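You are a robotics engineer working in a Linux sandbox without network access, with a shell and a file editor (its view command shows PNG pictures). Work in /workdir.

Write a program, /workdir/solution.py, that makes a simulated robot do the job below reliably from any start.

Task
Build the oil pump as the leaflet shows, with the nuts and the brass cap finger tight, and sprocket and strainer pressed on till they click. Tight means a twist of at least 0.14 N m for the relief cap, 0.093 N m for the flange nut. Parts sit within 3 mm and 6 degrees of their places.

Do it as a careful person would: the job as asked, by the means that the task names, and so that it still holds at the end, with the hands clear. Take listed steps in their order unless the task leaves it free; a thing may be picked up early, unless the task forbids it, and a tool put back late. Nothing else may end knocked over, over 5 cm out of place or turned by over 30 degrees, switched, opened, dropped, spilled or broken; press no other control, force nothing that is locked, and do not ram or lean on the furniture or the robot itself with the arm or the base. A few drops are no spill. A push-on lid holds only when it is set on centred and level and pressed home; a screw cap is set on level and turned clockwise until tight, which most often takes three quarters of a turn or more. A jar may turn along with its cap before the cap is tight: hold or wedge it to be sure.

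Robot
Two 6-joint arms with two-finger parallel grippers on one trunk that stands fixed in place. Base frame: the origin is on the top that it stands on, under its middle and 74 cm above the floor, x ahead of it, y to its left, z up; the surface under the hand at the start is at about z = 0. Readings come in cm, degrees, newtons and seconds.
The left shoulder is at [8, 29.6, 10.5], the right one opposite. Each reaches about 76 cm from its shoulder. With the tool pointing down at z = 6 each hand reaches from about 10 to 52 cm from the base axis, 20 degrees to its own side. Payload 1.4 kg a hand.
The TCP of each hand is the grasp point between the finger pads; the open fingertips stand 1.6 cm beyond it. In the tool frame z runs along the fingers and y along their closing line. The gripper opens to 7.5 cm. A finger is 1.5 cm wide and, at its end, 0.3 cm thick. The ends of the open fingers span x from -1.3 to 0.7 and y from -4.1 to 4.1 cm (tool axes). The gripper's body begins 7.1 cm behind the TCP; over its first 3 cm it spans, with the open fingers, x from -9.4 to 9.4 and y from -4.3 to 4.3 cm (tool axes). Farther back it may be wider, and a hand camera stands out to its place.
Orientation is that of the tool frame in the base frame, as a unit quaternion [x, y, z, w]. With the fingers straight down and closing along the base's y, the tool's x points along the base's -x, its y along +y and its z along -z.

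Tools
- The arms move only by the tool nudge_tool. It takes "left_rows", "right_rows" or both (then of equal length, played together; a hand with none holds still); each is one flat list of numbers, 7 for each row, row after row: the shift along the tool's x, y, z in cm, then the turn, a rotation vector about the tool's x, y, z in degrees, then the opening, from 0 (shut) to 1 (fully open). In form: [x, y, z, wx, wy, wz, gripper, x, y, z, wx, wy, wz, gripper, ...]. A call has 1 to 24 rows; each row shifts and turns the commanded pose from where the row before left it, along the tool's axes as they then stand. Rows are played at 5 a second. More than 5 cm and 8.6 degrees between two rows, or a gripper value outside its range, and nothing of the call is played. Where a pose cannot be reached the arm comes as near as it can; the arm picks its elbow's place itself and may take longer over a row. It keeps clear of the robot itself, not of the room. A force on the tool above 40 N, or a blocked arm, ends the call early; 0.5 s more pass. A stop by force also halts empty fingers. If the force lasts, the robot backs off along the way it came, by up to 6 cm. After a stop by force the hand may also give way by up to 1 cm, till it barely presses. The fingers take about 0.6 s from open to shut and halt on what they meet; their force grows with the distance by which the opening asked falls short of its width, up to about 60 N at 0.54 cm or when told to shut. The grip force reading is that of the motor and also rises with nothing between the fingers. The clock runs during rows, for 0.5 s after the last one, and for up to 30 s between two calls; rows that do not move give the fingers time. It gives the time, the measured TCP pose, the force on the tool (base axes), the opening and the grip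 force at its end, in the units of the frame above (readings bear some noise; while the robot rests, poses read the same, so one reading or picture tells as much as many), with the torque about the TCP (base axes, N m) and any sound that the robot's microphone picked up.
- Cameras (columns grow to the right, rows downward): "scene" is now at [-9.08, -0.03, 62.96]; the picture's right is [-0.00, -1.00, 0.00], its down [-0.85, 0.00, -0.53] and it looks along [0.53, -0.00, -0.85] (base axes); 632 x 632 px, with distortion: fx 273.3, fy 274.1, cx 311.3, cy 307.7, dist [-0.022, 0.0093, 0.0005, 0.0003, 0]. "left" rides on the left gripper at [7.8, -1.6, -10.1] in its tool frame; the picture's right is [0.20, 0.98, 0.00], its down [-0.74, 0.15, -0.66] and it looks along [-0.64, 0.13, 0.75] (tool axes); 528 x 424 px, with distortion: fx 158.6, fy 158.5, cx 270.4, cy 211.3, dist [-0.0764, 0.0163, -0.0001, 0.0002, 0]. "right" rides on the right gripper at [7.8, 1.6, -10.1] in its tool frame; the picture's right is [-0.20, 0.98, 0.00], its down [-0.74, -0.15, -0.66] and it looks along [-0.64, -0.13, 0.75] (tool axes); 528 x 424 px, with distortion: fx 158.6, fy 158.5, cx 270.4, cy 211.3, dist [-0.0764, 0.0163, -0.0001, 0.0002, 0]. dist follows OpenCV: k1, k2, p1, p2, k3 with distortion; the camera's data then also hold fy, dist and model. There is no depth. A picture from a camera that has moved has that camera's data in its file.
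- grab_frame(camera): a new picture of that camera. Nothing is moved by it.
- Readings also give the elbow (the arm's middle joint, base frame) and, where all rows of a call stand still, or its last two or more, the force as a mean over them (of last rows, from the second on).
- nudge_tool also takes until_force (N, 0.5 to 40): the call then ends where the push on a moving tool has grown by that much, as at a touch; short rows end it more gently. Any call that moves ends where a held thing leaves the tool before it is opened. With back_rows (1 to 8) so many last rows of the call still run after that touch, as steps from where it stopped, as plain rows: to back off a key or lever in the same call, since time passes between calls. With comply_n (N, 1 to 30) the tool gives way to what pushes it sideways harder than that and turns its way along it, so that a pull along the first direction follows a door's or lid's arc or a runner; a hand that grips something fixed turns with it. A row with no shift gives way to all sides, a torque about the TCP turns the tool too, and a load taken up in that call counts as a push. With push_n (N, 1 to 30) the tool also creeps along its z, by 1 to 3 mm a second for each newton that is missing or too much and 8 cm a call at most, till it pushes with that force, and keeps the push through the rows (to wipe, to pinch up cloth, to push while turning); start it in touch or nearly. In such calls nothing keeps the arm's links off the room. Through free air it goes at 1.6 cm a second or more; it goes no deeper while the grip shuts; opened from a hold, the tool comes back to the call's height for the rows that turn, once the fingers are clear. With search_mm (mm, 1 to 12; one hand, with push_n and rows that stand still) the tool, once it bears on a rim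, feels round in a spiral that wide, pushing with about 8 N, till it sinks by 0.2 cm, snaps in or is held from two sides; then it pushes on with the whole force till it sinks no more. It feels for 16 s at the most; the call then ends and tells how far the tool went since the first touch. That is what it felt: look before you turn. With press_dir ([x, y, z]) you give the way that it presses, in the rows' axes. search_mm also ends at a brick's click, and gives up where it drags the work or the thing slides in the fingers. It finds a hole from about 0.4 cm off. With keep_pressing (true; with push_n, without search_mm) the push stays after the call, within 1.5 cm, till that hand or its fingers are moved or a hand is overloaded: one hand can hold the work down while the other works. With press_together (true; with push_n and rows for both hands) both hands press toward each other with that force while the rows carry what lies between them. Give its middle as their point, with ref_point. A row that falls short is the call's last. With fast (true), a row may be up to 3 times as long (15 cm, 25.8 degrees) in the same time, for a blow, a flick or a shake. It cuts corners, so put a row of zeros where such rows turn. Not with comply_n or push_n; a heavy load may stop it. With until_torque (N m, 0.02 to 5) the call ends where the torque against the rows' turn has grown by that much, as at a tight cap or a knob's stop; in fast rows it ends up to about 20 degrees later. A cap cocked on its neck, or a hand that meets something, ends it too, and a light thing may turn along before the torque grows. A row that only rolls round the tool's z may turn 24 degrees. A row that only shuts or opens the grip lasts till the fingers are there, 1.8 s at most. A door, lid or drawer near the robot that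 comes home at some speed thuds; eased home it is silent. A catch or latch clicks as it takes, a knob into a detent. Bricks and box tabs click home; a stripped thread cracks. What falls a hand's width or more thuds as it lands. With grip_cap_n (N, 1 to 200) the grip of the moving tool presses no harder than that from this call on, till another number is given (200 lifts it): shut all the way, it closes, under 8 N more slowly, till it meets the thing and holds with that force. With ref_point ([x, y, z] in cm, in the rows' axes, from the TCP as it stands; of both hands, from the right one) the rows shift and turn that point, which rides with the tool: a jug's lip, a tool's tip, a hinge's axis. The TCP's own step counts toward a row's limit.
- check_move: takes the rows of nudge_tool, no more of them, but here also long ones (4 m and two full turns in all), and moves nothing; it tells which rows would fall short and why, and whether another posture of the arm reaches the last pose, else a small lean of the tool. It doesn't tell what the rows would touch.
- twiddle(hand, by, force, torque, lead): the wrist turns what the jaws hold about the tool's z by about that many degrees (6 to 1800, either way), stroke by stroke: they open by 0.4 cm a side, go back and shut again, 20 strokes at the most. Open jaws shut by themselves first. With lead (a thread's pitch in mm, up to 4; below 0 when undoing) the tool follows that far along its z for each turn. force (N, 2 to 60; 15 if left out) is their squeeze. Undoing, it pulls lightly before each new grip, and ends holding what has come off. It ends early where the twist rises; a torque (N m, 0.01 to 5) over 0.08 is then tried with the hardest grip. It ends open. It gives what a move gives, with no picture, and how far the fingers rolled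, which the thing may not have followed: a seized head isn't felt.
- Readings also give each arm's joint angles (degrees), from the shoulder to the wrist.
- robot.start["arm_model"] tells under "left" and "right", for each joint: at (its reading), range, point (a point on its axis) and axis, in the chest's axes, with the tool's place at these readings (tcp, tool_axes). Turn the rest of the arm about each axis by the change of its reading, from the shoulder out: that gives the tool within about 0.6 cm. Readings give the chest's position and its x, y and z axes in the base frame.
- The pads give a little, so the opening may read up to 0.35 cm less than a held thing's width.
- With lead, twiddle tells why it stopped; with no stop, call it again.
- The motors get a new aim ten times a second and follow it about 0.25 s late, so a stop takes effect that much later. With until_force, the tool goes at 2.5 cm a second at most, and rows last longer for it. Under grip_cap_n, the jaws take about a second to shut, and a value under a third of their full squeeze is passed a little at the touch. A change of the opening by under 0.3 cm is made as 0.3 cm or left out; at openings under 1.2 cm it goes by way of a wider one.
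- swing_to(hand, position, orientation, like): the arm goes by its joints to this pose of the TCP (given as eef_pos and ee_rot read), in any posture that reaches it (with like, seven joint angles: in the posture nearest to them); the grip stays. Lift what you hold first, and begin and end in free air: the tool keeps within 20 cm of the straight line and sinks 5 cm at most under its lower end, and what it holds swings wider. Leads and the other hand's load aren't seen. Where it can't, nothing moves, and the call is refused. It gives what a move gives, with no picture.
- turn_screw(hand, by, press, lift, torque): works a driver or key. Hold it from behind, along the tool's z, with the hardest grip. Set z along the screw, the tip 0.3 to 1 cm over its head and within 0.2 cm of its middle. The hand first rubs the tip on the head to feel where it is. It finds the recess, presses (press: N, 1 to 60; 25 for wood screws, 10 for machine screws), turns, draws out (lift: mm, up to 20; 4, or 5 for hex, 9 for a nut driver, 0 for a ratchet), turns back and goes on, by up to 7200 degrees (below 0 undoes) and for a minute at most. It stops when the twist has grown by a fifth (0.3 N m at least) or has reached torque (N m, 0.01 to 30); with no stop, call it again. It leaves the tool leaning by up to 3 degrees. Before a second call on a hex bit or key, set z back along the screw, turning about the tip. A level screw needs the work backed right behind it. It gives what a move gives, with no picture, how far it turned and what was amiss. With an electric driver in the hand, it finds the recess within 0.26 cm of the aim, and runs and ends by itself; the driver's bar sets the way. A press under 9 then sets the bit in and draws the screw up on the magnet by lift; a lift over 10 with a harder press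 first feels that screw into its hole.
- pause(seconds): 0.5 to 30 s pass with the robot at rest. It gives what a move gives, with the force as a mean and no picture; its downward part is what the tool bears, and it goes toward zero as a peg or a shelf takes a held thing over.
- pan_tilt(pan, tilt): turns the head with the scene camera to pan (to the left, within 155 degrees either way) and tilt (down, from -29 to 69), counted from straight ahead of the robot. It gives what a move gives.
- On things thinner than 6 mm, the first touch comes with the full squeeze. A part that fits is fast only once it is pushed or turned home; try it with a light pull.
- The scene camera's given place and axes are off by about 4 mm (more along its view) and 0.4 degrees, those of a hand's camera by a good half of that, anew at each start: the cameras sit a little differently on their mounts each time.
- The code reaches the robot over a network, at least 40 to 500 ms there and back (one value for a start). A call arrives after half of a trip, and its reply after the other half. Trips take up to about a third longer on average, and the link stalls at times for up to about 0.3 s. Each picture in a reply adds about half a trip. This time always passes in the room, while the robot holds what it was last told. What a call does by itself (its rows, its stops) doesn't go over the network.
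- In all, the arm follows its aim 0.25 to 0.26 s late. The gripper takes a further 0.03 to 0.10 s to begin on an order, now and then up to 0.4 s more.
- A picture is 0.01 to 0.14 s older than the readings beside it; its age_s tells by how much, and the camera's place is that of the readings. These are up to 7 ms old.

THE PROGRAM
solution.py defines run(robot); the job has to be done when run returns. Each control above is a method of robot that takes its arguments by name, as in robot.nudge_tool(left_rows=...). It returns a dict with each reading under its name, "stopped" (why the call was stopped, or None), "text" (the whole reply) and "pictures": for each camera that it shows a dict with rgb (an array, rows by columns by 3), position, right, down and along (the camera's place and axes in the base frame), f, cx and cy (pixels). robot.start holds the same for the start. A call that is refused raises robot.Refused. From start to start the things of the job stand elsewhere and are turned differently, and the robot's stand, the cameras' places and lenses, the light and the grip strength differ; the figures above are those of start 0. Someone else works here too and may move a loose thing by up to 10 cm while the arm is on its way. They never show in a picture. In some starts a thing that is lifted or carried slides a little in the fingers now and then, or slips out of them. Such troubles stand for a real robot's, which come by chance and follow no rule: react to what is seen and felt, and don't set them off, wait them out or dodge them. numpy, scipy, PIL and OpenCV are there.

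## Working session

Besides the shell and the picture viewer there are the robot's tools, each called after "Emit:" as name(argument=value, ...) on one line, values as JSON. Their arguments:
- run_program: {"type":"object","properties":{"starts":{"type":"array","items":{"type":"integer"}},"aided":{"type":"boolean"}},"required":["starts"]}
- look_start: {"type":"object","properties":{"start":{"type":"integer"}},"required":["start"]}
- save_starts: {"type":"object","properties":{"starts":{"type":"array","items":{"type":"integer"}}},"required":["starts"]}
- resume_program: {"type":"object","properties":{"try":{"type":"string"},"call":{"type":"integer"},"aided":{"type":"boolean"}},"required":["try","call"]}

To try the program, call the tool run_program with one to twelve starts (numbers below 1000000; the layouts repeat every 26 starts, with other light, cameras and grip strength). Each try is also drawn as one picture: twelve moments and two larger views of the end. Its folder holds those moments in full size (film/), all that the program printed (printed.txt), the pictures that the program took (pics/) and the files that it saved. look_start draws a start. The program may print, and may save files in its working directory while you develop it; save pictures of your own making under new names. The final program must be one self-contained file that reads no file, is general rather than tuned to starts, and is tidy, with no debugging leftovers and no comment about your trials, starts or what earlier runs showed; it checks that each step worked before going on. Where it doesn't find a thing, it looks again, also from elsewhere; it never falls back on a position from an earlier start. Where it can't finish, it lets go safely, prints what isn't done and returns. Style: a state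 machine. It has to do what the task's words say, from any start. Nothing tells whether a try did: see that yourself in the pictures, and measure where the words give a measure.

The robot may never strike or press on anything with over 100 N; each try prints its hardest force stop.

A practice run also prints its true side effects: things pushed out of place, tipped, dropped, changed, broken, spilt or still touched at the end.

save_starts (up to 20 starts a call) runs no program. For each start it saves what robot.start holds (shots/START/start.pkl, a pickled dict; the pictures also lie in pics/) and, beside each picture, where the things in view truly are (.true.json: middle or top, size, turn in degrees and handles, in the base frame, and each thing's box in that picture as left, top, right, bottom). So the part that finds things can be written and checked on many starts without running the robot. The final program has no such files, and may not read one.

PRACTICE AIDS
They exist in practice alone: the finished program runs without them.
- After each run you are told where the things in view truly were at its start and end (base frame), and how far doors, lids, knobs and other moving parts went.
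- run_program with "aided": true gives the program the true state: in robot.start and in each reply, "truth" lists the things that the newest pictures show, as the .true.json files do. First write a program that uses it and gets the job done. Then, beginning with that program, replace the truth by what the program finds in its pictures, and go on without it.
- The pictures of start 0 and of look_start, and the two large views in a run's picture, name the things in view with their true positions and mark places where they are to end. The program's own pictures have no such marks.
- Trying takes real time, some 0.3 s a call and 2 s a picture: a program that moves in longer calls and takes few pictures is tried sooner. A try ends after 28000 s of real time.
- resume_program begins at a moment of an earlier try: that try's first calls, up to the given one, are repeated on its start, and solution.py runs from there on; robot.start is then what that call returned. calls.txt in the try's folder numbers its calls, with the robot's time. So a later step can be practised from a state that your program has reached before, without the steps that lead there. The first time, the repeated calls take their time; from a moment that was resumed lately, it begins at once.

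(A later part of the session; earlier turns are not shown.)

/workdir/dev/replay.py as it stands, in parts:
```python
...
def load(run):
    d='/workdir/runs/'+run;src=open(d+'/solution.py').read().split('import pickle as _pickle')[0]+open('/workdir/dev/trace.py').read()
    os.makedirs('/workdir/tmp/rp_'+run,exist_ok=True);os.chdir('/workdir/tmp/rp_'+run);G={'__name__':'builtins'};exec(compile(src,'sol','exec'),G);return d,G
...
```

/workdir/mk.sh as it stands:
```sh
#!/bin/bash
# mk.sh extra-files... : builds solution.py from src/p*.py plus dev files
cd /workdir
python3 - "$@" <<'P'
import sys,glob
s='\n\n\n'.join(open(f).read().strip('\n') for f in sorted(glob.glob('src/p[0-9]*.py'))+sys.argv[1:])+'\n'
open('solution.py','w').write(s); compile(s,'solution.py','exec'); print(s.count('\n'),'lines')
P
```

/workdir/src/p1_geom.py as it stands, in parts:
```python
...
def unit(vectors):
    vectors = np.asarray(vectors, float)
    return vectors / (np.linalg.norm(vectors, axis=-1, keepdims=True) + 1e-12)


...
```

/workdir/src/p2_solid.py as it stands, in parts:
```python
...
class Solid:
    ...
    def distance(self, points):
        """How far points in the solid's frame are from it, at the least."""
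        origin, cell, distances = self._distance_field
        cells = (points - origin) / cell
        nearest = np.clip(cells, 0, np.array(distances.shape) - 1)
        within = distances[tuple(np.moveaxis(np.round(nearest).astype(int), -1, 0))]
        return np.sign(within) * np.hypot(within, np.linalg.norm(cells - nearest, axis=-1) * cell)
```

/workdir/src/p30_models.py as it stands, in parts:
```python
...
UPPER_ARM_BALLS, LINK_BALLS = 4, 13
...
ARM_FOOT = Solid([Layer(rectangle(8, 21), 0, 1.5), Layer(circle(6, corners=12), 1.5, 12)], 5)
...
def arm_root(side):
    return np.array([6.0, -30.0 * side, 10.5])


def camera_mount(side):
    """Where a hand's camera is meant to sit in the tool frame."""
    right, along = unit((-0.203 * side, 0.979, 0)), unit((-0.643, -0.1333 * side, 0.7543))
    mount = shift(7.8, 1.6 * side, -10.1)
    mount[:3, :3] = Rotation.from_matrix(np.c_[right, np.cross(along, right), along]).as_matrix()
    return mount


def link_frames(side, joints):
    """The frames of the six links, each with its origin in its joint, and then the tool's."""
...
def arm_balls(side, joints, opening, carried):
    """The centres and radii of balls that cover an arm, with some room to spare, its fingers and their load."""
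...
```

```bash
cd /workdir && cat src/p91_hands.py src/p92_job.py
```

```text
# ---------------------------------------------------------------------------
# Handling: taking, setting down, setting in, pressing and screwing
# ---------------------------------------------------------------------------

HOVER = 0.3
GUIDED_DEPTH, HEIGHT_TOLERANCE = 0.25, 0.22
FEELING_FORCE, SLIDING_FORCE = 12.0, 3.0
RUNNING_SQUEEZE, RUNNING_TORQUE, FULL_SQUEEZE = 25, 0.15, 60
# Shifts (cm) and turns with which a part that does not go in is tried again.
PECKS = ((0, 0, 0), (0, 0, 1), (0.15, 0, -1), (-0.08, 0.13, 2), (-0.08, -0.13, 0.5),
         (0.15, 0.26, 0), (-0.3, 0, 0), (0.15, -0.26, 0))


class Fitter:
    def __init__(self, bench, lookout):
        self.bench, self.lookout = bench, lookout

    def find_again(self, arm, thing, view):
        """Finds a part anew in a near view; gives the frame and the doubt with which it was looked for."""
        pivot = resting_pivot(*thing.shape)
        doubt = resting_doubt(thing.kind, thing.pose, 0.3, 3) + np.diag(np.diag(arm.doubt_about(pivot)) * (0, 0, 1, 1, 1, 0))
        found = best_fit(thing.solid, [thing.pose], view, doubt, pivot, self.bench.shapes(thing))
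        if found.support < 0.6 * thing.support:
            raise Setback(f"the {thing.kind.name} is no longer where it was seen")
        thing.pose = found.pose
        return pivot, doubt

    def slide(self, thing, touch):
        """Slides a part over the bench under the tips of the shut fingers."""
        arm, way = touch.arm, (touch.target - thing.pose)[:3, 3]
        arm.opening = touch.opening
        self.bench.travel(arm, LIFT @ thing.pose @ touch.tool)
        arm.move(shift(0, 0, HOVER) @ thing.pose @ touch.tool, pace=1)
        arm.settle(shift(0, 0, HOVER) @ thing.pose @ touch.tool, 0.15, 3)
        for _ in range(3):
            arm.bear_down(FINGERTIP, SLIDING_FORCE)
        arm.move(shift(way) @ arm.goal, pace=0.5)
        thing.pose = touch.target
        arm.relax()
        arm.move(LIFT @ arm.goal, pace=1)

    def take(self, thing, grasp):
        """Goes in to a part with two looks on the way, grips it and lifts it."""
        arm, kind = grasp.arm, thing.kind
        arm.opening = grasp.opening
        self.bench.travel(arm, backed_off(thing.pose @ grasp.tool))
        far = arm.look()
        pivot, doubt = self.find_again(arm, thing, far)
        arm.move(backed_off(thing.pose @ grasp.tool, 1.2), pace=1.5)
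        thing.pose = fit(*thing.shape, [far, arm.look()], doubt + covariance((0, 0, 0.12, 0, 0, 0)),
                         pivot, self.bench.shapes(thing), (3, 2, 1.5, 1.5)).pose
        arm.move(thing.pose @ grasp.tool, pace=1)
        arm.settle(thing.pose @ grasp.tool, 0.07, 3)
        arm.set_opening(0, grip_cap_n=kind.squeeze)
        if not -0.32 < arm.width - grasp.width < 0.15:
            raise Setback(f"the grip on the {kind.name} reads {arm.width} cm instead of {grasp.width} cm")
        pads = pad_point(0.25)
        slip = apply(inverse(arm.pose) @ thing.pose @ grasp.tool, pads) - pads
        thing.pose = shift(slip * (1, 0, 1)) @ inverse(grasp.tool)
        self.bench.loose.remove(thing)
        arm.load = thing
        arm.move(LIFT @ arm.goal, pace=1)

    def look_at_load(self, arm, view):
        """Finds how the part sits in the fingers, where it may have slid."""
        if arm.width < 0.25:
            raise Setback(f"the {arm.load.kind.name} has slipped out")
        tool = view.pose @ inverse(arm.mount)
        solid, pose, pads = arm.load.solid, tool @ arm.load.pose, tool @ shift(pad_point(0.25))
        spin, others = 1.0 if arm.load.kind.period else 0.3, self.bench.shapes()
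        kept = fit(solid, pose, [view], (0.1, 0.03, 0.07, 0.3, 1, spin), pads, others, (3, 2, 1.5, 1.5))
        slid = best_fit(solid, [pose], view, (0.25, 0.03, 0.25, 0.5, 5, 2 * spin), pads, others, 1500)
        found = slid if slid.support > max(kept.support + 0.08, 0.45) else kept
        arm.load.pose = inverse(tool) @ found.pose

    def bring(self, arm, pose):
        """Brings the part in the hand to a pose nearby."""
        tool = pose @ inverse(arm.load.pose)
        arm.move(tool, pace=1.5)
        arm.settle(tool, point=arm.load.pose[:3, 3])

    def lower(self, arm, pose, lag=0.9):
        """Lets the part in the hand down, straight through a pose, till the hand trails its goal by lag."""
        for _ in range(14):
            trailing = arm.pose[2, 3] - arm.goal[2, 3]
            if trailing > lag:
                return
            miss = pose[:3, 3] - arm.load_pose[:3, 3]
            in_the_air = trailing < lag / 2 and miss[2] < 0.1
            arm.move(shift(*miss[:2] * in_the_air / 2, -lag / 2) @ arm.goal)
        raise Setback(f"the {arm.load.kind.name} met nothing on its way down")

    def push(self, arm, step, limit):
        """Bears down on the part, harder whenever it does not give, up to a limit or till it clicks."""
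        force = 5.0
        for _ in range(25):
            before = arm.pose[2, 3]
            arm.bear_down(arm.load.pose[:3, 3], force)
            force += 3 * (before - arm.pose[2, 3] < 0.2)
            if force > limit or (step.clicks and arm.heard_click):
                break
        arm.bear_down(arm.load.pose[:3, 3], 2)

    def seen_height(self, arm):
        """How high the part's foot is, going by a picture of it and the pump body, since the arm bends under load."""
        view, body = arm.look(), self.bench.body
        found = fit(BODY, body.pose, [view], (0.15, 0.15, 0.15, 0.6, 0.6, 0.6), shift(arm.pose[:3, 3]),
                    self.bench.shapes(body) + [(arm.load.solid, arm.load_pose)], (5, 4, 3, 2, 1.5, 1.5))
        if found.support > 0.45 and found.count > 40:
            view.pose = body.pose @ inverse(found.pose) @ view.pose
        self.look_at_load(arm, view)
        return (view.pose @ inverse(arm.mount) @ arm.load.pose)[2, 3]

    def let_go(self, arm, thing, width):
        """Opens the hand as far as there is room and draws it back."""
        opening = free_opening(self.bench, arm, arm.pose, width, thing) or width + 0.6
        arm.load = None
        arm.set_opening(min(opening, width + 1.2))
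        self.draw_back(arm)

    def draw_back(self, arm, rise=STAND_OFF):
        """Takes the hand away along its fingers, or else upward, as far as the arm allows."""
        for share in (1, 0.6, 0.3):
            for pose in (backed_off(arm.goal, rise * share), shift(0, 0, rise * share) @ arm.goal)[bool(arm.load):]:
                if ease(arm.joints_at(pose)) > 0:
                    return arm.move(pose, pace=1)

    def set_down(self, grasp):
        """Lays the part in the hand on the bench: as planned or, if it has slid too far for that, as it hangs."""
        arm, thing, pose = grasp.arm, grasp.arm.load, grasp.target
        joints = arm.joints_at(pose @ inverse(thing.pose))
        if not (ease(joints) > 2 and self.bench.clearance(arm, joints, grasp.width)[0] > -0.1):
            pose = pose @ grasp.tool @ thing.pose
            pose = shift(0, 0, -apply(pose, thing.solid.corners)[:, 2].min()) @ pose
        self.bench.travel(arm, shift(0, 0, 1.0) @ pose @ inverse(thing.pose))
        self.look_at_load(arm, arm.look())
        self.bring(arm, shift(0, 0, HOVER) @ pose)
        self.lower(arm, pose, 0.6)
        arm.relax()
        thing.pose = pose
        self.bench.loose.append(thing)
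        self.let_go(arm, thing, arm.width)

    def set_in(self, arm, step, seat):
        """Sets the part in the hand onto its seat."""
        def above(height):
            return shift(0, 0, height - step.home) @ seat

        self.bench.travel(arm, above(step.clear + 0.8) @ inverse(arm.load.pose))
        self.look_at_load(arm, self.lookout.look(arm))
        arm.heard_click = False
        if step.clear > step.mouth:
            self.bring(arm, above(step.clear + HOVER))
        for tries, (x, y, spin) in enumerate(PECKS):
            mouth = shift(x, y, 0) @ above(step.mouth) @ turn_z(spin * (8 if step.kind is SHORT else 0.5))
            self.bring(arm, shift(0, 0, HOVER) @ mouth)
            self.look_at_load(arm, self.lookout.look(arm))
            arm.settle(shift(0, 0, HOVER) @ mouth @ inverse(arm.load.pose), point=arm.load.pose[:3, 3])
            self.lower(arm, mouth)
            height = self.seen_height(arm)
            for guided in (False, True):
                if height > step.rest + HEIGHT_TOLERANCE / 2 and (height < step.mouth - GUIDED_DEPTH) == guided:
                    self.push(arm, step, step.force if guided else min(step.force, FEELING_FORCE + 2 * tries))
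                    height = self.seen_height(arm)
            if height < step.rest + HEIGHT_TOLERANCE and (not step.first_turn or self.start_thread(arm, step)):
                return
        raise Setback(f"the {step.kind.name} does not go in")

    def start_thread(self, arm, step):
        """Gives the part in the hand its first turn under a light push; tells whether it then stands a light pull."""
        arm.bear_down(arm.load.pose[:3, 3], 6)
        arm.move(*(turn_about(arm.load_pose[:3, 3], -angle * UP) @ arm.goal for angle in np.linspace(0, step.first_turn, 12)))
        arm.relax()
        low = arm.pose
        arm.move(shift(0, 0, 1.4) @ low, pace=0.5)
        held = arm.pose[2, 3] - low[2, 3] < 0.7
        if held:
            arm.move(low, pace=0.5)
        return held

    def see_seated(self, arm, thing):
        """The fit of a part on its seat, seen from where the hand is, or None if it does not show."""
        doubt = (0.05, 0.05, 0.25, 0.5, 0.5, min(thing.kind.period / 5, 3 if thing.kind is LID else 15) + 0.01)
        view = self.lookout.look(arm)
        found = best_fit(thing.solid, [thing.pose], view, doubt, others=self.bench.shapes(thing), tries=1500)
        return found if found.support > 0.45 and found.count > 25 else None

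    def screw(self, step, thing, seat):
        """Runs a part down its thread, stroke by stroke, and tightens it. Gives the grasp that did it."""
        grasp, least, most = choose_turning(self.bench, thing, seat)
        arm, sweep = grasp.arm, min((most - least - 10) // 60 * 60, 180)
        first, last = (least + most + sweep) / 2, (least + most - sweep) / 2

        def tool(heading, rise):
            return shift(0, 0, rise) @ seat @ turn_z(heading) @ grasp.tool

        def swing(start, end, rise, pace, **options):
            arm.move(*tool(np.linspace(start, end, int(abs(end - start) / pace) + 2)[1:], rise), **options)

        def look():
            seen = straying(thing.pose, (self.see_seated(arm, thing) or thing).pose)
            thing.pose = thing.pose @ shift(0, 0, seen[2]) @ turn_z(seen[5] * (abs(seen[5]) > 10))

        def on_flats():
            return first + 5 - (first + 5 - bearing((inverse(seat) @ thing.pose)[:3, 0])) % 60

        arm.opening, slowly = grasp.opening, False
        self.bench.travel(arm, tool(on_flats(), TURNING_STAND_OFF))
        look()
        arm.move(tool(on_flats(), TURNING_STAND_OFF))
        for stroke in range(int(12 * 360 / sweep)):
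            start, rise = on_flats(), max(thing.pose[2, 3] - step.home, 0.0)
            arm.move(tool(start, rise), pace=1)
            arm.settle(tool(start, rise), 0.12, 2)
            arm.set_opening(0, grip_cap_n=FULL_SQUEEZE if slowly else RUNNING_SQUEEZE)
            if not 0.85 * grasp.width < arm.width < 1.35 * grasp.width:
                raise Setback(f"the {step.kind.name} is not on its thread")
            try:
                if slowly:
                    swing(start, last, rise - 0.1, 4, until_torque=step.torque)
                else:
                    swing(start, last, rise - 0.3, 22, fast=True, until_torque=RUNNING_TORQUE)
                slowly |= rise < step.pitch / 4
            except Tightened:
                if slowly:
                    thing.pose = shift(0, 0, rise) @ seat @ turn_z(straying(tool(0, 0), arm.pose)[5])
                    self.let_go(arm, thing, grasp.opening - 0.6)
                    return grasp
                slowly = True
            end = last + wrap(difference(tool(last, 0), arm.pose)[5] - 90) + 90
            thing.pose = shift(0, 0, rise - step.pitch * (start - end) / 360) @ seat @ turn_z(end)
            arm.opening = grasp.opening
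            arm.move(tool(end, rise), tool(end, rise))
            swing(end, on_flats(), rise, 22, fast=True)
            if slowly or stroke % 2:
                look()
        raise Setback(f"the {step.kind.name} does not get tight")
# ---------------------------------------------------------------------------
# The state machine
# ---------------------------------------------------------------------------

SETBACKS_ALLOWED = 9


class State(Enum):
    GET_READY = auto()
    SEARCH = auto()
    INSPECT = auto()
    SLIDE = auto()
    TAKE = auto()
    SET_DOWN = auto()
    SET_IN = auto()
    PRESS = auto()
    LET_GO = auto()
    SCREW = auto()
    CHECK = auto()
    RECOVER = auto()
    FINISH = auto()
    DONE = auto()


class Job:
    """Each state has a method of its name that does its work and gives the next state."""

    def __init__(self, robot):
        readings = dict(robot.start)
        self.robot = robot
        self.bench = Bench([Arm(robot, readings, name) for name in SIDE])
        self.lookout = Lookout(robot, self.bench)
        self.fitter = Fitter(self.bench, self.lookout)
        self.to_do = list(STEPS)
        self.thing = self.grasp = self.taken_from = None

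    def run(self):
        state = State.GET_READY
        while state is not State.DONE and self.bench.setbacks < 2 * SETBACKS_ALLOWED:
            try:
                state = getattr(self, state.name.lower())()
            except (Setback, self.robot.Refused, np.linalg.LinAlgError, cv2.error) as trouble:
                print(f"Setback in {state.name}: {trouble}")
                self.bench.setbacks += 1
                state = State.RECOVER
        print("Not done: " + ", ".join(step.kind.name for step in self.to_do) if self.to_do else "The pump is built.")

    @property
    def step(self):
        return self.to_do[0]

    @property
    def arm(self):
        return self.grasp.arm

    def seats(self):
        """The poses in which the step's part may end."""
        body, headings = self.bench.body.pose, np.array(ALL_ROUND)
        if self.step.kind is LID:
            headings = np.zeros(1)
        elif self.step.kind is SHORT:
            mate = next(thing for thing in self.bench.fixed if thing.kind is LONG)
            headings = np.arange(SHORT.period / 2, 360, SHORT.period) - bearing((inverse(body) @ mate.pose)[:3, 0])
        return body @ shift(*self.step.place, self.step.home) @ turn_z(headings)

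    def plan(self, things, arms):
        """One of the things with a grasp that takes it to its seat, or else to a better place on the bench."""
        for choose, thing in itertools.product((choose_grasp, choose_relay, choose_slide), things):
            grasp = thing.kind is self.step.kind and choose(self.bench, thing, self.seats(), arms, self.step.stations)
            if grasp:
                return thing, grasp
        return None, None

    def get_ready(self):
        for arm in self.bench.arms:
            heading = turn_z(arm.joints[0] * arm.side)
            over_bench = shift(*arm_root(arm.side)[:2], 13) @ heading @ shift(17, 0, 0) @ turn_y(5) @ POINTING_DOWN
            arm.follow([joints_for(arm.side, over_bench)])
            arm.find_camera()
            arm.follow([np.r_[arm.aim[0], DRAWN_IN[1:]], PARKED])
        self.lookout.find_fixtures()
        for arm in self.bench.arms:
            self.lookout.walk_round_body(arm)
        return State.SEARCH

    def search(self):
        if self.lookout.missing([self.step.kind]):
            self.lookout.search([step.kind for step in self.to_do])
        if self.lookout.missing([self.step.kind]):
            self.bench.setbacks += SETBACKS_ALLOWED // 3
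            raise Setback(f"the {self.step.kind.name} is not to be found")
        return State.INSPECT

    def inspect(self):
        things = sorted((thing for thing in self.bench.loose if thing.kind is self.step.kind),
                        key=lambda thing: -thing.support)
        thing, grasp = self.plan(things, self.bench.arms)
        arm, parts = self.lookout.inspect((thing or things[0]).middle, [grasp.arm] if grasp else self.bench.arms,
                                          [step.kind for step in self.to_do])
        self.thing, self.grasp = self.plan(parts, [arm])
        if self.grasp is None:
            raise Setback(f"there is no {self.step.kind.name} to be gripped where it was seen")
        return State.TAKE if self.grasp.width else State.SLIDE

    def slide(self):
        self.fitter.slide(self.thing, self.grasp)
        self.bench.setbacks += 1
        return State.SEARCH

    def take(self):
        self.taken_from = self.thing.pose
        self.fitter.take(self.thing, self.grasp)
        for_seat = length(self.grasp.target[:3, 3] - self.seats()[0, :3, 3]) < 0.1
        return State.SET_IN if for_seat else State.SET_DOWN

    def set_down(self):
        self.fitter.set_down(self.grasp)
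        self.bench.setbacks += 1
        return State.SEARCH if self.bench.setbacks <= SETBACKS_ALLOWED else State.FINISH

    def set_in(self):
        self.fitter.set_in(self.arm, self.step, self.grasp.target)
        return State.PRESS if self.step.clicks else State.LET_GO

    def press(self):
        if not self.arm.heard_click:
            self.fitter.push(self.arm, self.step, self.step.force)
        if not self.arm.heard_click:
            raise Setback(f"the {self.step.kind.name} did not click")
        return State.LET_GO

    def let_go(self):
        self.arm.relax()
        left = straying(self.grasp.target, self.arm.load_pose)
        self.thing.pose = self.grasp.target @ shift(0, 0, max(left[2], 0)) @ turn_z(left[5])
        self.bench.fixed.append(self.thing)
        self.fitter.let_go(self.arm, self.thing, self.grasp.width)
        return State.SCREW if self.step.pitch else State.CHECK

    def screw(self):
        self.grasp = self.fitter.screw(self.step, self.thing, self.grasp.target)
        return State.CHECK

    def check(self):
        found = self.fitter.see_seated(self.arm, self.thing)
        if found and found.pose[2, 3] > self.step.home + HEIGHT_TOLERANCE:
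            print("HIGH", self.step.kind.name, found.pose[2, 3])
        self.thing.pose = self.grasp.target @ turn_z(straying(self.grasp.target, (found or self.thing).pose)[5])
        self.to_do.pop(0)
        self.thing, self.bench.setbacks = None, 0
        return State.SEARCH if self.to_do else State.FINISH

    def recover(self):
        if self.bench.body is None:
            return State.GET_READY if self.bench.setbacks < 3 else State.DONE
        for arm in self.bench.arms:
            if not arm.is_parked:
                arm.relax()
                if arm.load is None or arm.width < 0.25:
                    arm.load = None
                    arm.set_opening(arm.width + 1.0)
                self.fitter.draw_back(arm)
            if arm.load:
                self.grasp.target = self.taken_from
                return State.SET_DOWN
        if not self.to_do or self.bench.setbacks > SETBACKS_ALLOWED:
            return State.FINISH
        if self.thing in self.bench.fixed:
            return State.SCREW if self.step.pitch else State.CHECK
        return State.SEARCH

    def finish(self):
        self.bench.park()
        return State.DONE


def run(robot):
    Job(robot).run()
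```

```bash
cd /workdir && ./mk.sh dev/trace.py && cat dev/x_self.py && cat dev/trace.py && cat lib.py && python3 - <<'E'
import pickle,collections,re
d=pickle.load(open('runs/021_start0/self.pkl','rb'))
print(len(d))
c=collections.Counter(re.sub(r'[-\d.]+','#',t)[:200] for q,t in d)
for k,v in c.most_common(12): print(v,k)
E
```

```text
2212 lines
import pickle,time
def run(robot):
    rd=dict(robot.start);a=Arm(robot,rd,'left');rng=np.random.default_rng(int(abs(rd['left_eef_pos'][1])*1000));out=[]
    a.follow([np.r_[-20.,0,100,45,90,0]]);T0=link_frames(a.side,a.aim)[6];t0=time.time()
    while len(out)<2500 and time.time()-t0<150:
        q=np.r_[-20,rng.uniform((-60,105,-50,30,-118),(35,175,88,150,118))];c,r=arm_balls(a.side,q,3,np.zeros((0,4)))
        d=(np.linalg.norm(c-arm_root(a.side)-(0,0,3),axis=1)-r)[13:].min()
        if (c[:,2]-r).min()<0 or not 4<d<15: continue
        S=inverse(T0)@link_frames(a.side,q)[6]
        try: o=robot.check_move(left_rows=[*S[:3,3],*turn_of(S),.4])
        except robot.Refused as e: print(e);continue
        out.append((q,o['text']))
    pickle.dump(out,open('self.pkl','wb'))
import pickle as _pickle, time as _time, traceback as _tb
np.set_printoptions(suppress=True, linewidth=200)
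_TR = open('trace.txt', 'w')
def _f(x):
    if isinstance(x, (np.ndarray, float, np.floating)): return np.round(np.asarray(x, float), 2).tolist()
    return x
def P(*a): print(f'[{len(REC.log)-1} {REC.t:.0f}]', *map(_f, a), flush=True, file=_TR)
class Recorder:
    def __init__(s, robot):
        s.r = robot; s.start = robot.start; s.Refused = robot.Refused; s.log = []; s.t = 0; s.truth = []; globals()['REC'] = s; s.keep('start', {}, robot.start)
    def keep(s, name, kw, o):
        pics = {c: {k: v for k, v in p.items() if k != 'rgb'} for c, p in (o.get('pictures') or {}).items()}
        s.log.append((name, kw, {k: v for k, v in o.items() if k != 'pictures'}, pics))
        s.t = o.get('t', s.t)
        if 'truth' in o: s.truth = o['truth']
        if o.get('heard'): P('HEARD', o['heard'])
        if o.get('stopped') and 'torque grew' not in o['stopped']: P('STOP', o['stopped'][:110])
        for k in o:
            if 'out of reach' in k: P('SHORT', k[:5], o[k], o[k.split()[0]+'_joint angles'])
        return o
    def __getattr__(s, name):
        def call(**kw):
            try: o = getattr(s.r, name)(**kw)
            except s.Refused as e:
                s.log.append((name, kw, {'refused': str(e)}, {})); P('REFUSED', name, str(e)[:150]); raise
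            return s.keep(name, kw, o)
        return call
def _wrap(cls, name, after=None, before=None):
    old = getattr(cls, name)
    def new(*a, **k):
        pre = before(*a, **k) if before else None
        r = old(*a, **k)
        if after: after(r, pre, *a, **k)
        return r
    setattr(cls, name, new)
def _tru(kind, near):
    ts = [t for t in REC.truth if t['name'] == kind.name]
    if not ts: return ''
    t = min(ts, key=lambda t: length(np.subtract(t['centre'], near))); return ('T', t['centre'], t['yaw'], t['tilt'])
def _state(name):
    old = getattr(Job, name)
    def new(j):
        P('==', name.upper(), j.step.kind.name if j.to_do else '')
        try: r = old(j)
        except Exception as e:
            P('!! SETBACK', type(e).__name__, str(e)[:150], [f'{x.name}:{x.lineno}' for x in _tb.extract_tb(e.__traceback__) if x.name != 'new'][1:]); raise
        if name == 'inspect':
            g = j.grasp; P('  grasp', g.arm.name, 'lean', float(180-tilt_of(g.tool)), 'w', g.width, g.opening, 'merit', g.merit, 'q', g.arm.joints_at(j.thing.pose @ g.tool).round(), g.arm.joints_at(g.target @ g.tool).round(), 'to', g.target[:3, 3])
        if name == 'get_ready': P('  body', j.bench.body.pose[:2, 3], bearing(j.bench.body.pose[:3, 0]), [a.errors[:11].round(1).tolist() for a in j.bench.arms])
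        return r
    setattr(Job, name, new)
for _s in State:
    if _s is not State.DONE: _state(_s.name.lower())
_FITS = []
_fit0 = fit
def fit(*a, **k):
    r = _fit0(*a, **k); _FITS.append(round(r.support, 2)); return r
def _F(arm): return np.r_[arm.readings[arm.name+'_contact_force'], arm.readings[arm.name+'_ft_torque'][2]]
_mark = lambda *a, **k: len(_FITS)
_wrap(Lookout, 'inspect', lambda r, _, s, p, arms, k: P('  inspect', p[:2].round(), r[0] and r[0].name, [(t.kind.name, _f(t.middle), round(float(tilt_of(t.pose))), round(t.support, 2)) for t in r[1]]))
_wrap(Arm, 'take_bearings', lambda r, pre, a, *x: (not r or length(difference(pre[0], a.pose)[:3]) > .15) and P('   bearings', r, _FITS[pre[1]:], difference(pre[0], a.pose)), lambda a, *x: (a.pose, _mark()))
_wrap(Fitter, 'take', lambda r, pre, s, t, g: P('  took', _FITS[pre:], g.arm.width, 'slip', (t.pose @ g.tool)[:3, 3]), _mark)
_wrap(Fitter, 'look_at_load', lambda r, pre, s, a, v: P('   inhand', _FITS[pre[1]:], a.width, straying(shift(pad_point(.25)), a.load.pose @ inverse(pre[0]) @ shift(pad_point(.25)))), lambda s, a, v: (a.load.pose, _mark()))
_wrap(Fitter, 'lower', lambda r, pre, s, a, p, *x: P('   lowered', pre, '->', difference(p, a.load_pose), _F(a)), lambda s, a, p, *x: difference(p, a.load_pose)[:3])
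_wrap(Fitter, 'seen_height', lambda r, _, s, a: P('   height', r, a.load_pose[2, 3], _tru(a.load.kind, a.pose[:3, 3])))
_wrap(Arm, 'bear_down', lambda r, _, a, p, F: P('    bear', F, a.load_pose[2, 3] if a.load else a.pose[2, 3], _F(a)))
_wrap(Fitter, 'see_seated', lambda r, pre, s, a, t: P('   seated', _FITS[pre:][-2:], r and (r.count, _f(r.pose[2, 3]), _f(straying(t.pose, r.pose))), _tru(t.kind, t.middle)), _mark)
_wrap(Fitter, 'start_thread', lambda r, pre, s, a, st: P('   thread', r, [(l[2][a.name+'_eef_pos'][2], l[2][a.name+'_contact_force'][2], [t['centre'][2] for t in l[2].get('truth', []) if t['name'] == st.kind.name]) for l in REC.log[pre:]]), lambda *a: len(REC.log))
_wrap(Fitter, 'slide', lambda r, pre, s, t, g: P('   slid', pre, t.middle, _tru(t.kind, t.middle)), lambda s, t, g: t.middle)
_mv0 = Arm.move
def _mv(a, *p, **k):
    if 'until_torque' not in k: return _mv0(a, *p, **k)
    w, f0, T, st = a.width, _F(a)[3], a.pose, 'STOP'
    try: _mv0(a, *p, **k); st = ''
    finally: P('   stroke', 'fast' if 'fast' in k else 'slow', st, round(difference(T, a.pose)[5]), 'w', w, a.width, 'tq', f0, _F(a), difference(a.goal, a.pose)[:3])
Arm.move = _mv
LOOKS = []
def _sn(solid): return next(k for k, v in globals().items() if v is solid)
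def _note(v, _, a):
    b = JOB.bench; fr = [f.name for f in _tb.extract_stack() if f.name not in ('new', '_note', 'look')][-2:]
    LOOKS.append(dict(call=len(REC.log)-1, pic=sum(bool(l[3]) for l in REC.log)-1, arm=a.name, width=a.width, mount=a.mount, pose=v.pose, by=fr, todo=len(JOB.to_do), joints=a.joints,
        fixed=[(_sn(t.solid), t.pose) for t in b.fixed+b.feet], loose=[(_sn(t.solid), t.pose) for t in b.loose], load=a.load and (_sn(a.load.solid), a.load.pose)))
_wrap(Arm, 'look', _note)
_wrap(Arm, 'take_bearings', lambda r, _, a, v, *x: LOOKS[-1].update(pose=v.pose, bearings=r))
def run(robot):
    robot = Recorder(robot); t0 = _time.time()
    try:
        globals()['JOB'] = Job(robot); JOB.run()
    except Exception: P(_tb.format_exc()); raise
    finally:
        _pickle.dump(robot.log, open('log.pkl', 'wb')); _pickle.dump(LOOKS, open('looks.pkl', 'wb')); P('END', _time.time()-t0, _time.process_time())
import glob
from tools import *
for f in sorted(glob.glob('/workdir/src/p[0-9]*.py')):
    exec(compile(open(f).read(),f,'exec'))
def draw(view,items,scale=3,margin=12,others=(),box=None,g=.7):
    px=[]
    for i,(s,T) in enumerate(items):
        o=Outline(view,s,T,[it for j,it in enumerate(items) if j!=i]+list(others)); px.append(o.place(T)[1])
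    allp=np.vstack(px)
    H,W=view.rgb.shape[:2]
    if box is None:
        if len(allp)==0: allp=np.array([[0,0],[W,H]])
        lo=np.maximum(allp.min(0)-margin,0).astype(int);hi=np.minimum(allp.max(0)+margin,[W,H]).astype(int)
    else: lo,hi=np.maximum(np.array(box[:2]),0).astype(int),np.minimum(np.array(box[2:]),[W,H]).astype(int)
    if scale>20: scale=scale/max(hi-lo)
    im=cv2.resize(gam(view.rgb[lo[1]:hi[1],lo[0]:hi[0]],g),None,fx=scale,fy=scale,interpolation=cv2.INTER_CUBIC)
    cols=[(255,0,0),(0,255,255),(255,255,0),(255,0,255),(0,255,0)]
    for i,p in enumerate(px):
        for u in (p-lo+.5)*scale-.5: cv2.circle(im,(int(round(u[0]*8)),int(round(u[1]*8))),6,cols[i%5],-1,cv2.LINE_AA,3)
    return im if H==632 else im[::-1,::-1].copy()
from scipy.spatial import cKDTree
def bundle(build,P,free,obs,rounds=(3,2,2,1.5,1.5),verbose=True):
    """obs: list of dict(view,pose,doubt,pivot,expected,others,key)"""
    P=dict(P)
    for reach in rounds:
        M={}
        for key in {k for o in obs for k in o.get('keys',[None])}:
            bb=(lambda p: build(p,key)) if key is not None else build
            S=bb(P);D=[]
            for k in free:
                S2=bb({**P,k:P[k]+.02})
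                d,i=cKDTree(np.c_[S2.points,S2.along*2,S2.faces[0]*.2]).query(np.c_[S.points,S.along*2,S.faces[0]*.2])
                e=S2.points[i]-S.points;e-=S2.along[i]*np.sum(e*S2.along[i],1)[:,None];e/=.02
                e[np.linalg.norm(e,axis=1)>2]=0;D.append(e)
            M[key]=S,np.stack(D,-1)
        H=np.eye(len(free))*100;g=np.zeros(len(free));sup=[]
        for o in obs:
            vs=o.get('views') or [o['view']];SD=[M[k] for k in o.get('keys',[None]*len(vs))]
            f=fit([x[0] for x in SD],o['pose'],vs,o['doubt'],o.get('pivot'),o.get('others',()),reaches=(reach+1,reach),expected=o['expected']);o['pose']=f.pose;o['support']=f.support;sup.append(f.support)
            ols=[(Outline(v,S,f.pose,o.get('others',())),D) for v,(S,D) in zip(vs,SD)];ols=[x for x in ols if len(x[0].index)>4]
            if not ols: continue
            pts,gain,way,w,DD=(np.concatenate(c) for c in zip(*[ol.measure(f.pose,reach)+(D[ol.index],) for ol,D in ols]))
            w=w/(1+(way/(.4*reach))**2)**2
            pv=o.get('pivot'); pv=shift(o['expected'][:3,3]) if pv is None else pv
            gl=gain@pv[:3,:3];A=np.c_[gl,np.radians(np.cross(apply(inverse(pv),pts),gl))];B=np.einsum('ni,nik->nk',gain@f.pose[:3,:3],DD)
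            K=np.diag(1/np.square(o['doubt']));st=inverse(pv)@f.pose@inverse(o['expected'])@pv;st=np.r_[st[:3,3],turn_of(st)]
            Haa=A.T@(A*w[:,None])+K;Hab=A.T@(B*w[:,None])
            H+=B.T@(B*w[:,None])-Hab.T@np.linalg.solve(Haa,Hab);g+=B.T@(w*way)-Hab.T@np.linalg.solve(Haa,A.T@(w*way)-K@st)
        st=np.linalg.solve(H,g)
        for k,s in zip(free,st): P[k]=round(float(P[k]+np.clip(s,-.2,.2)),3)
        if verbose: print(reach,np.mean(sup).round(3),np.abs(st).max().round(3),end=' | ')
    print()
    return P
def toolpose(o,h):
    T=shift(o[h+'_eef_pos']);T[:3,:3]=Rot.from_quat(o[h+'_ee_rot']).as_matrix();return T
def mount0(h):
    sg=1 if h=='right' else -1
    T=shift(7.8,1.6*sg,-10.1);r=unit([-.203*sg,.979,0]);a=unit([-.643,-.1333*sg,.7543]);T[:3,:3]=Rot.from_matrix(np.c_[r,np.cross(a,r),a]).as_matrix();return T
def calib_mount(h,V):
    vs=[];ss=[]
    for k,c,o in V:
        v=View(c);v.pose=mount0(h);v.usable[268:]=0;vs.append(v);ss.append(fingers(round(o[h+'_grip_width'],1)))
    f=fit(ss,np.eye(4),vs,[.17,.17,.17,.12,.12,.12],shift(v.eye),reaches=(6,5,3,2,1.5,1.5))
    return inverse(f.pose)@mount0(h)
def mask_own(v,M,w):
    keep=v.pose;v.pose=M;v.usable[258:]=0
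    for sg in (-1,1):
        for k in range(3):
            P=[(x,sg*(w/2+y),z) for z,b,f,i,o in FINGER[k:k+2] for x in (b,f) for y in (i,o)]
            if k==0: P+=[(.7,sg*(w/2+y),-6.5) for y in (.3,2.5)]
            cv2.fillConvexPoly(v.usable,cv2.convexHull(np.round(v.project(np.array(P))).astype(np.int32)),0)
    v.usable=cv2.erode(v.usable,np.ones((3,3),np.uint8));v.pose=keep
def handview(k,c,o,M):
    v=View(c);v.pose=toolpose(o,k)@M[k];mask_own(v,M[k],o[k+'_grip_width']);return v
def survey_run(s): return ('008' if s<12 else '009' if s<24 else '010')+f'_start{s}'
def all_truth(run):
    out=[]
    for n,kw,o,P in pickle.load(open(f'runs/{run}/log.pkl','rb')):
        for t in o.get('truth',[]):
            if not any(u['name']==t['name'] and length(np.subtract(u['centre'],t['centre']))<1 for u in out): out.append(t)
    return out
def closeups(run):
    out={}
    for n,rgb,pose,us,f,c,l,T in pickle.load(open(f'runs/{run}/close.pkl','rb')):
        v=View(dict(rgb=rgb,f=f[0],fy=f[1],cx=c[0]+.5,cy=c[1]+.5,dist=l,position=pose[:3,3],right=pose[:3,0],down=pose[:3,1],along=pose[:3,2]));v.usable=us
        out.setdefault(n,(T,[]))[1].append(v)
    return out
def lookat(v,p,rad,n=250,g=.7):
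    a=unit(p-v.eye);r=unit(np.cross(a,UP));d=np.cross(a,r);u=np.linspace(-rad,rad,n)
    return gam(np.clip(v.sample(v.project(p+u[None,:,None]*r+u[:,None,None]*d),v.rgb,cv2.INTER_CUBIC),0,255),g)
def mkview(t):
    rgb,pose,us,f,c,l=t
    v=View(dict(rgb=rgb,f=f[0],fy=f[1],cx=c[0]+.5,cy=c[1]+.5,dist=l,position=pose[:3,3],right=pose[:3,0],down=pose[:3,1],along=pose[:3,2]));v.usable=us.copy();return v
def insp(d):
    B,l,o=pickle.load(open(d+'/insp.pkl','rb'));return B,l,[(mkview(v),a,p,t) for v,a,p,t in o]
@lru_cache(None)
def runlog(run): return pickle.load(open(f'/workdir/runs/{run}/log.pkl','rb'))
@lru_cache(None)
def looks(run): return pickle.load(open(f'/workdir/runs/{run}/looks.pkl','rb'))
@lru_cache(None)
def picnums(run): return sorted({int(f.split('/')[-1].split('_')[0]) for f in glob.glob(f'/workdir/runs/{run}/pics/*.png')})
def look_at(run,call): return next(l for l in looks(run) if l['call']>=call)
def shp(items): return [(globals()[n],p) for n,p in items]
def view_of(run,l):
    p=dict(runlog(run)[l['call']][3][l['arm']],rgb=cv2.imread(f"/workdir/runs/{run}/pics/{picnums(run)[l['pic']]:03d}_{l['arm']}.png")[:,:,::-1].copy())
    class R:
        def grab_frame(s,camera): return {'pictures':{camera:p}}
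    a=Arm(R(),{**runlog(run)[0][2],l['arm']+'_grip_width':l['width']},l['arm']);a.mount=l['mount'];v=a.look();v.pose=l['pose'];return v
def truth_at(run,call):
    return next(o['truth'] for n,k,o,p in runlog(run)[call::-1] if 'truth' in o)
def around(v,point,r=5,size=300,items=(),others=()):
    c=v.project(np.array(point,float));w=max(12,r*v.focal[0]/length(point-v.eye))*1.2
    return draw(v,list(items) or [(NUT,shift(500,0,0))],size,box=(*(c-w),*(c+w)),others=others)
1450
1260 every row is in reach
120 left hand would fall short: row # (row #: the arm would meet the robot's body; short by # cm and # degrees; no clear posture reaches the last pose from here; it does with the tool turned by [#, #, #] 
54 left hand would fall short: row # (row #: the arm would meet the robot's body; short by # cm and # degrees; no clear posture reaches the last pose from here)
11 left hand would fall short: row # (row #: joint # at its end (# is at the shoulder); short by # cm and # degrees; another posture of the arm reaches the last pose)
3 left hand would fall short: row # (row #: joint # at its end (# is at the shoulder); short by # cm and # degrees; no clear posture reaches the last pose from here)
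1 left hand would fall short: row # (row #: joint # at its end (# is at the shoulder); short by # cm and # degrees; no clear posture reaches the last pose from here; it does with the tool turned by [#, 
1 left hand would fall short: row # (row #: the arm would meet the robot's body; short by # cm and # degrees; another posture of the arm reaches the last pose)
```

```bash
cd /workdir && cat > tmp/sc.py <<'E'
from lib import *
d=pickle.load(open('runs/021_start0/self.pkl','rb'))
d=[(q,t) for q,t in d if 'at its end' not in t]
Q=np.array([q for q,t in d]);Y=np.array(["robot's body" in t for q,t in d])
side=-1
for op in (3,):
    C,R=arm_balls(side,Q,op,np.zeros((0,4)))
    # existing model
    ua=unit(C[:,1:2]-C[:,:1]);g=(np.linalg.norm(np.cross(C-C[:,:1],ua),axis=-1)-R-4.5)[:,LINK_BALLS:].min(1)
    f=(ARM_FOOT.distance(C-arm_root(side)*(1,1,0))-R)[:,UPPER_ARM_BALLS:].min(1)
    m=np.minimum(g,f)
    print('hits with existing clearance>0',np.sum(Y&(m>0)),'of',Y.sum(),'; free with clearance<0',np.sum(~Y&(m<0)),'of',(~Y).sum())
    k=np.argsort(-m*Y-99*(~Y)*-1)[:25]
    for i in np.flatnonzero(Y)[np.argsort(-m[Y])][:30]: print(Q[i].round(),g[i].round(1),f[i].round(1),d[i][1][70:110])
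for q in ([51,-18,139,71,103,-42],[-25,-35,144,24,94,0]):
    q=np.array([q],float);C,R=arm_balls(side,q,3,np.zeros((0,4)))
    ua=unit(C[:,1:2]-C[:,:1]);g=(np.linalg.norm(np.cross(C-C[:,:1],ua),axis=-1)-R-4.5)[:,LINK_BALLS:]
    f=(ARM_FOOT.distance(C-arm_root(side)*(1,1,0))-R)[:,UPPER_ARM_BALLS:].min(1)
    print(q,g.min(),g.argmin(),f, (link_frames(side,q)[6]@camera_mount(side))[0,:3,3]-arm_root(side))
E
python3 - < tmp/sc.py
```

```text
hits with existing clearance>0 17 of 175 ; free with clearance<0 119 of 1260
[-20. -53. 136.  83.  87. 101.] 1.5 1.7 's body; short by 0.4 cm and 1.0 degrees
[-20. -52. 135.  86. 111. -34.] 1.3 1.7 's body; short by 2.3 cm and 3.0 degrees
[-20.   1. 136.  80.  80.  51.] 1.5 1.0 's body; short by 0.7 cm and 2.0 degrees
[ -20.  -57.  140.   73.   94. -117.] 0.8 1.1 's body; short by 0.7 cm and 4.0 degrees
[-20.  15. 132.  86.  73.  21.] 1.3 0.8 's body; short by 2.3 cm and 7.0 degrees
[-20. -22. 138.  79. 117. -92.] 0.9 0.7 's body; short by 0.4 cm and 1.0 degrees
[-20. -51. 138.  79. 113. -92.] 0.6 0.9 's body; short by 0.9 cm and 3.0 degrees
[-20. -17. 138.  77.  66. -67.] 0.5 0.7 's body; short by 0.4 cm and 1.0 degrees
[-20.   3. 140.  79. 114. -74.] 0.7 0.5 's body; short by 0.9 cm and 3.0 degrees
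[-20. -22. 144.  81. 124. -39.] 0.4 0.5 's body; short by 1.8 cm and 5.0 degrees
[-20. -22. 147.  65.  79.  62.] 0.7 0.4 's body; short by 1.1 cm and 3.0 degrees
[-20.   4. 144.  79. 131. -70.] 0.4 0.6 's body; short by 1.3 cm and 5.0 degrees
[-20. -38. 142.  74. 103. -90.] 0.4 0.4 's body; short by 1.0 cm and 3.0 degrees
[-20. -20. 147.  66.  82.  74.] 0.3 0.6 's body; short by 0.9 cm and 3.0 degrees
[-20.  -7. 143.  78.  50.  12.] 0.9 0.3 's body; short by 1.4 cm and 3.0 degrees
[-20. -34. 143.  86. 128. -48.] 0.1 0.3 's body; short by 1.6 cm and 4.0 degrees
[-20. -27. 144.  81.  54.  28.] 0.3 0.1 's body; short by 2.5 cm and 5.0 degrees
[ -20.    4.  141.   75.  109. -105.] -0.0 0.2 's body; short by 1.3 cm and 6.0 degrees
[-20.  -1. 146.  81. 143. 102.] 0.2 -0.1 's body; short by 0.4 cm and 1.0 degrees
[-20. -42. 145.  82.  46.   3.] -0.2 0.1 's body; short by 3.3 cm and 6.0 degrees
[-20. -32. 153.  64.  45.  23.] 0.3 -0.2 's body; short by 1.4 cm and 3.0 degrees
[-20.  -5. 155.  64. 135. -44.] -0.2 0.5 's body; short by 3.8 cm and 11.0 degree
[-20.   9. 139.  78.  72.  11.] 0.1 -0.3 's body; short by 2.2 cm and 6.0 degrees
[-20. -20. 130.  87.  69.   1.] -0.4 1.4 's body; short by 0.4 cm and 1.0 degrees
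[-20. -23. 146.  75. 129. -80.] -0.5 0.1 's body; short by 1.5 cm and 5.0 degrees
[-20. -26. 162.  40. 139. -28.] 0.5 -0.5 's body; short by 1.0 cm and 2.0 degrees
[-20.  16. 135.  80.  77. -63.] -0.5 -0.3 's body; short by 1.7 cm and 5.0 degrees
[-20. -34. 145.  88.  46.  44.] -0.4 -0.6 's body; short by 2.2 cm and 5.0 degrees
[-20. -31. 143.  64. 122. -18.] -0.6 2.0 's body; short by 2.5 cm and 4.0 degrees
[-20. -29. 167.  18. 148. -26.] 0.2 -0.7 's body; short by 4.1 cm and 9.0 degrees
[[ 51. -18. 139.  71. 103. -42.]] 2.0288368637013736 5 [1.75174988] [9.87028285 0.94369923 7.81362925]
[[-25. -35. 144.  24.  94.   0.]] 3.0099913640776466 33 [3.470163] [13.08837331  4.8447039   0.83430442]
```

```bash
cd /workdir && cat > tmp/sc.py <<'E'
from lib import *
d=pickle.load(open('runs/021_start0/self.pkl','rb'))
d=[(q,t) for q,t in d if 'at its end' not in t]
Q=np.array([q for q,t in d]+[[51,-18,139,71,103,-42]]);Y=np.array(["robot's body" in t for q,t in d]+[True])
for a in (.3,.4,.45,.5,.55,.6):
  for b in (0,.05,.1):
   for c in (0,.05,.1):
    s=Q[:,2]+a*Q[:,3]+b*Q[:,1]-c*abs(Q[:,4]-90);lim=s[Y].min()
    print(a,b,c,lim.round(1),np.sort(s[Y])[3].round(1),np.sum(~Y&(s>lim)),end=' | ')
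  print()
E
python3 - < tmp/sc.py; grep -h "grasp" runs/019*/trace.txt runs/020*/trace.txt | python3 -c "
import sys,re,numpy as np
v=[]
for l in sys.stdin:
    for m in re.findall(r'\[([-\d., ]+)\]',l):
        q=m.split(',')
        if len(q)==6: q=np.array(q,float); v.append((q[2]+.5*q[3],q.tolist()))
v.sort(reverse=True); print(len(v)); print(*v[:25],sep='\n')"
```

```text
0.3 0 0 153.8 155.2 751 | 0.3 0 0.05 151.9 153.2 756 | 0.3 0 0.1 149.1 151.4 821 | 0.3 0.05 0 153.7 154.4 667 | 0.3 0.05 0.05 151.5 152.6 702 | 0.3 0.05 0.1 148.6 150.2 757 | 0.3 0.1 0 153.1 153.9 608 | 0.3 0.1 0.05 150.8 152.0 647 | 0.3 0.1 0.1 148.2 149.4 700 | 
0.4 0 0 160.7 163.5 508 | 0.4 0 0.05 159.2 161.4 511 | 0.4 0 0.1 157.6 159.2 518 | 0.4 0.05 0 160.6 162.2 427 | 0.4 0.05 0.05 159.1 160.2 425 | 0.4 0.05 0.1 157.0 157.7 449 | 0.4 0.1 0 158.7 161.6 439 | 0.4 0.1 0.05 157.4 159.1 425 | 0.4 0.1 0.1 155.8 156.5 440 | 
0.45 0 0 163.9 166.4 448 | 0.45 0 0.05 162.4 164.4 438 | 0.45 0 0.1 161.0 161.5 447 | 0.45 0.05 0 163.0 165.6 419 | 0.45 0.05 0.05 161.7 163.0 400 | 0.45 0.05 0.1 159.6 160.5 428 | 0.45 0.1 0 160.5 163.8 456 | 0.45 0.1 0.05 159.2 162.0 441 | 0.45 0.1 0.1 157.8 159.9 437 | 
0.5 0 0 167.0 169.4 402 | 0.5 0 0.05 165.3 166.5 416 | 0.5 0 0.1 163.2 164.2 443 | 0.5 0.05 0 164.9 167.6 426 | 0.5 0.05 0.05 163.6 165.2 422 | 0.5 0.05 0.1 161.7 162.3 439 | 0.5 0.1 0 162.3 165.4 471 | 0.5 0.1 0.05 161.0 163.8 462 | 0.5 0.1 0.1 159.7 160.9 456 | 
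0.55 0 0 168.2 171.5 465 | 0.55 0 0.05 166.1 168.7 496 | 0.55 0 0.1 164.0 166.6 510 | 0.55 0.05 0 166.7 169.3 459 | 0.55 0.05 0.05 164.8 167.3 475 | 0.55 0.05 0.1 162.7 164.4 502 | 0.55 0.1 0 164.1 166.9 497 | 0.55 0.1 0.05 162.8 165.8 487 | 0.55 0.1 0.1 161.3 163.1 482 | 
0.6 0 0 168.9 173.3 528 | 0.6 0 0.05 166.8 170.9 548 | 0.6 0 0.1 164.7 168.5 571 | 0.6 0.05 0 167.6 170.9 508 | 0.6 0.05 0.05 165.5 169.5 530 | 0.6 0.05 0.1 163.4 166.6 552 | 0.6 0.1 0 166.0 168.5 499 | 0.6 0.1 0.05 164.2 167.4 512 | 0.6 0.1 0.1 162.1 165.2 533 | 
280
(np.float64(177.5), [48.0, -13.0, 148.0, 59.0, 104.0, -45.0])
(np.float64(177.0), [29.0, -21.0, 148.0, 58.0, 93.0, -46.0])
(np.float64(171.5), [-56.0, -25.0, 140.0, 63.0, 89.0, 23.0])
(np.float64(170.5), [90.0, -27.0, 141.0, 59.0, 93.0, 44.0])
(np.float64(167.5), [82.0, -19.0, 143.0, 49.0, 94.0, 28.0])
(np.float64(166.5), [21.0, -20.0, 143.0, 47.0, 95.0, 50.0])
(np.float64(163.0), [30.0, -14.0, 140.0, 46.0, 90.0, 10.0])
(np.float64(163.0), [-27.0, -21.0, 132.0, 62.0, 92.0, -0.0])
(np.float64(162.0), [-38.0, -11.0, 136.0, 52.0, 98.0, 71.0])
(np.float64(161.5), [-16.0, -12.0, 137.0, 49.0, 92.0, 16.0])
(np.float64(160.5), [42.0, -14.0, 134.0, 53.0, 90.0, -6.0])
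(np.float64(159.5), [57.0, -12.0, 136.0, 47.0, 89.0, 12.0])
(np.float64(159.5), [-7.0, -16.0, 130.0, 59.0, 90.0, -10.0])
(np.float64(159.0), [37.0, -10.0, 135.0, 48.0, 90.0, 11.0])
(np.float64(159.0), [27.0, -10.0, 137.0, 44.0, 90.0, -3.0])
(np.float64(159.0), [-7.0, -16.0, 129.0, 60.0, 90.0, -10.0])
(np.float64(159.0), [-7.0, -16.0, 129.0, 60.0, 90.0, -10.0])
(np.float64(158.0), [-24.0, -41.0, 148.0, 20.0, 96.0, -0.0])
(np.float64(157.5), [-24.0, -38.0, 149.0, 17.0, 96.0, -0.0])
(np.float64(157.0), [-33.0, -13.0, 126.0, 62.0, 98.0, 54.0])
(np.float64(156.5), [-22.0, -13.0, 128.0, 57.0, 90.0, -17.0])
(np.float64(156.0), [48.0, 4.0, 137.0, 38.0, 123.0, -70.0])
(np.float64(155.5), [-85.0, -7.0, 132.0, 47.0, 90.0, -18.0])
(np.float64(155.0), [-14.0, -8.0, 123.0, 64.0, 89.0, -105.0])
(np.float64(154.5), [-30.0, -10.0, 126.0, 57.0, 90.0, -18.0])
```

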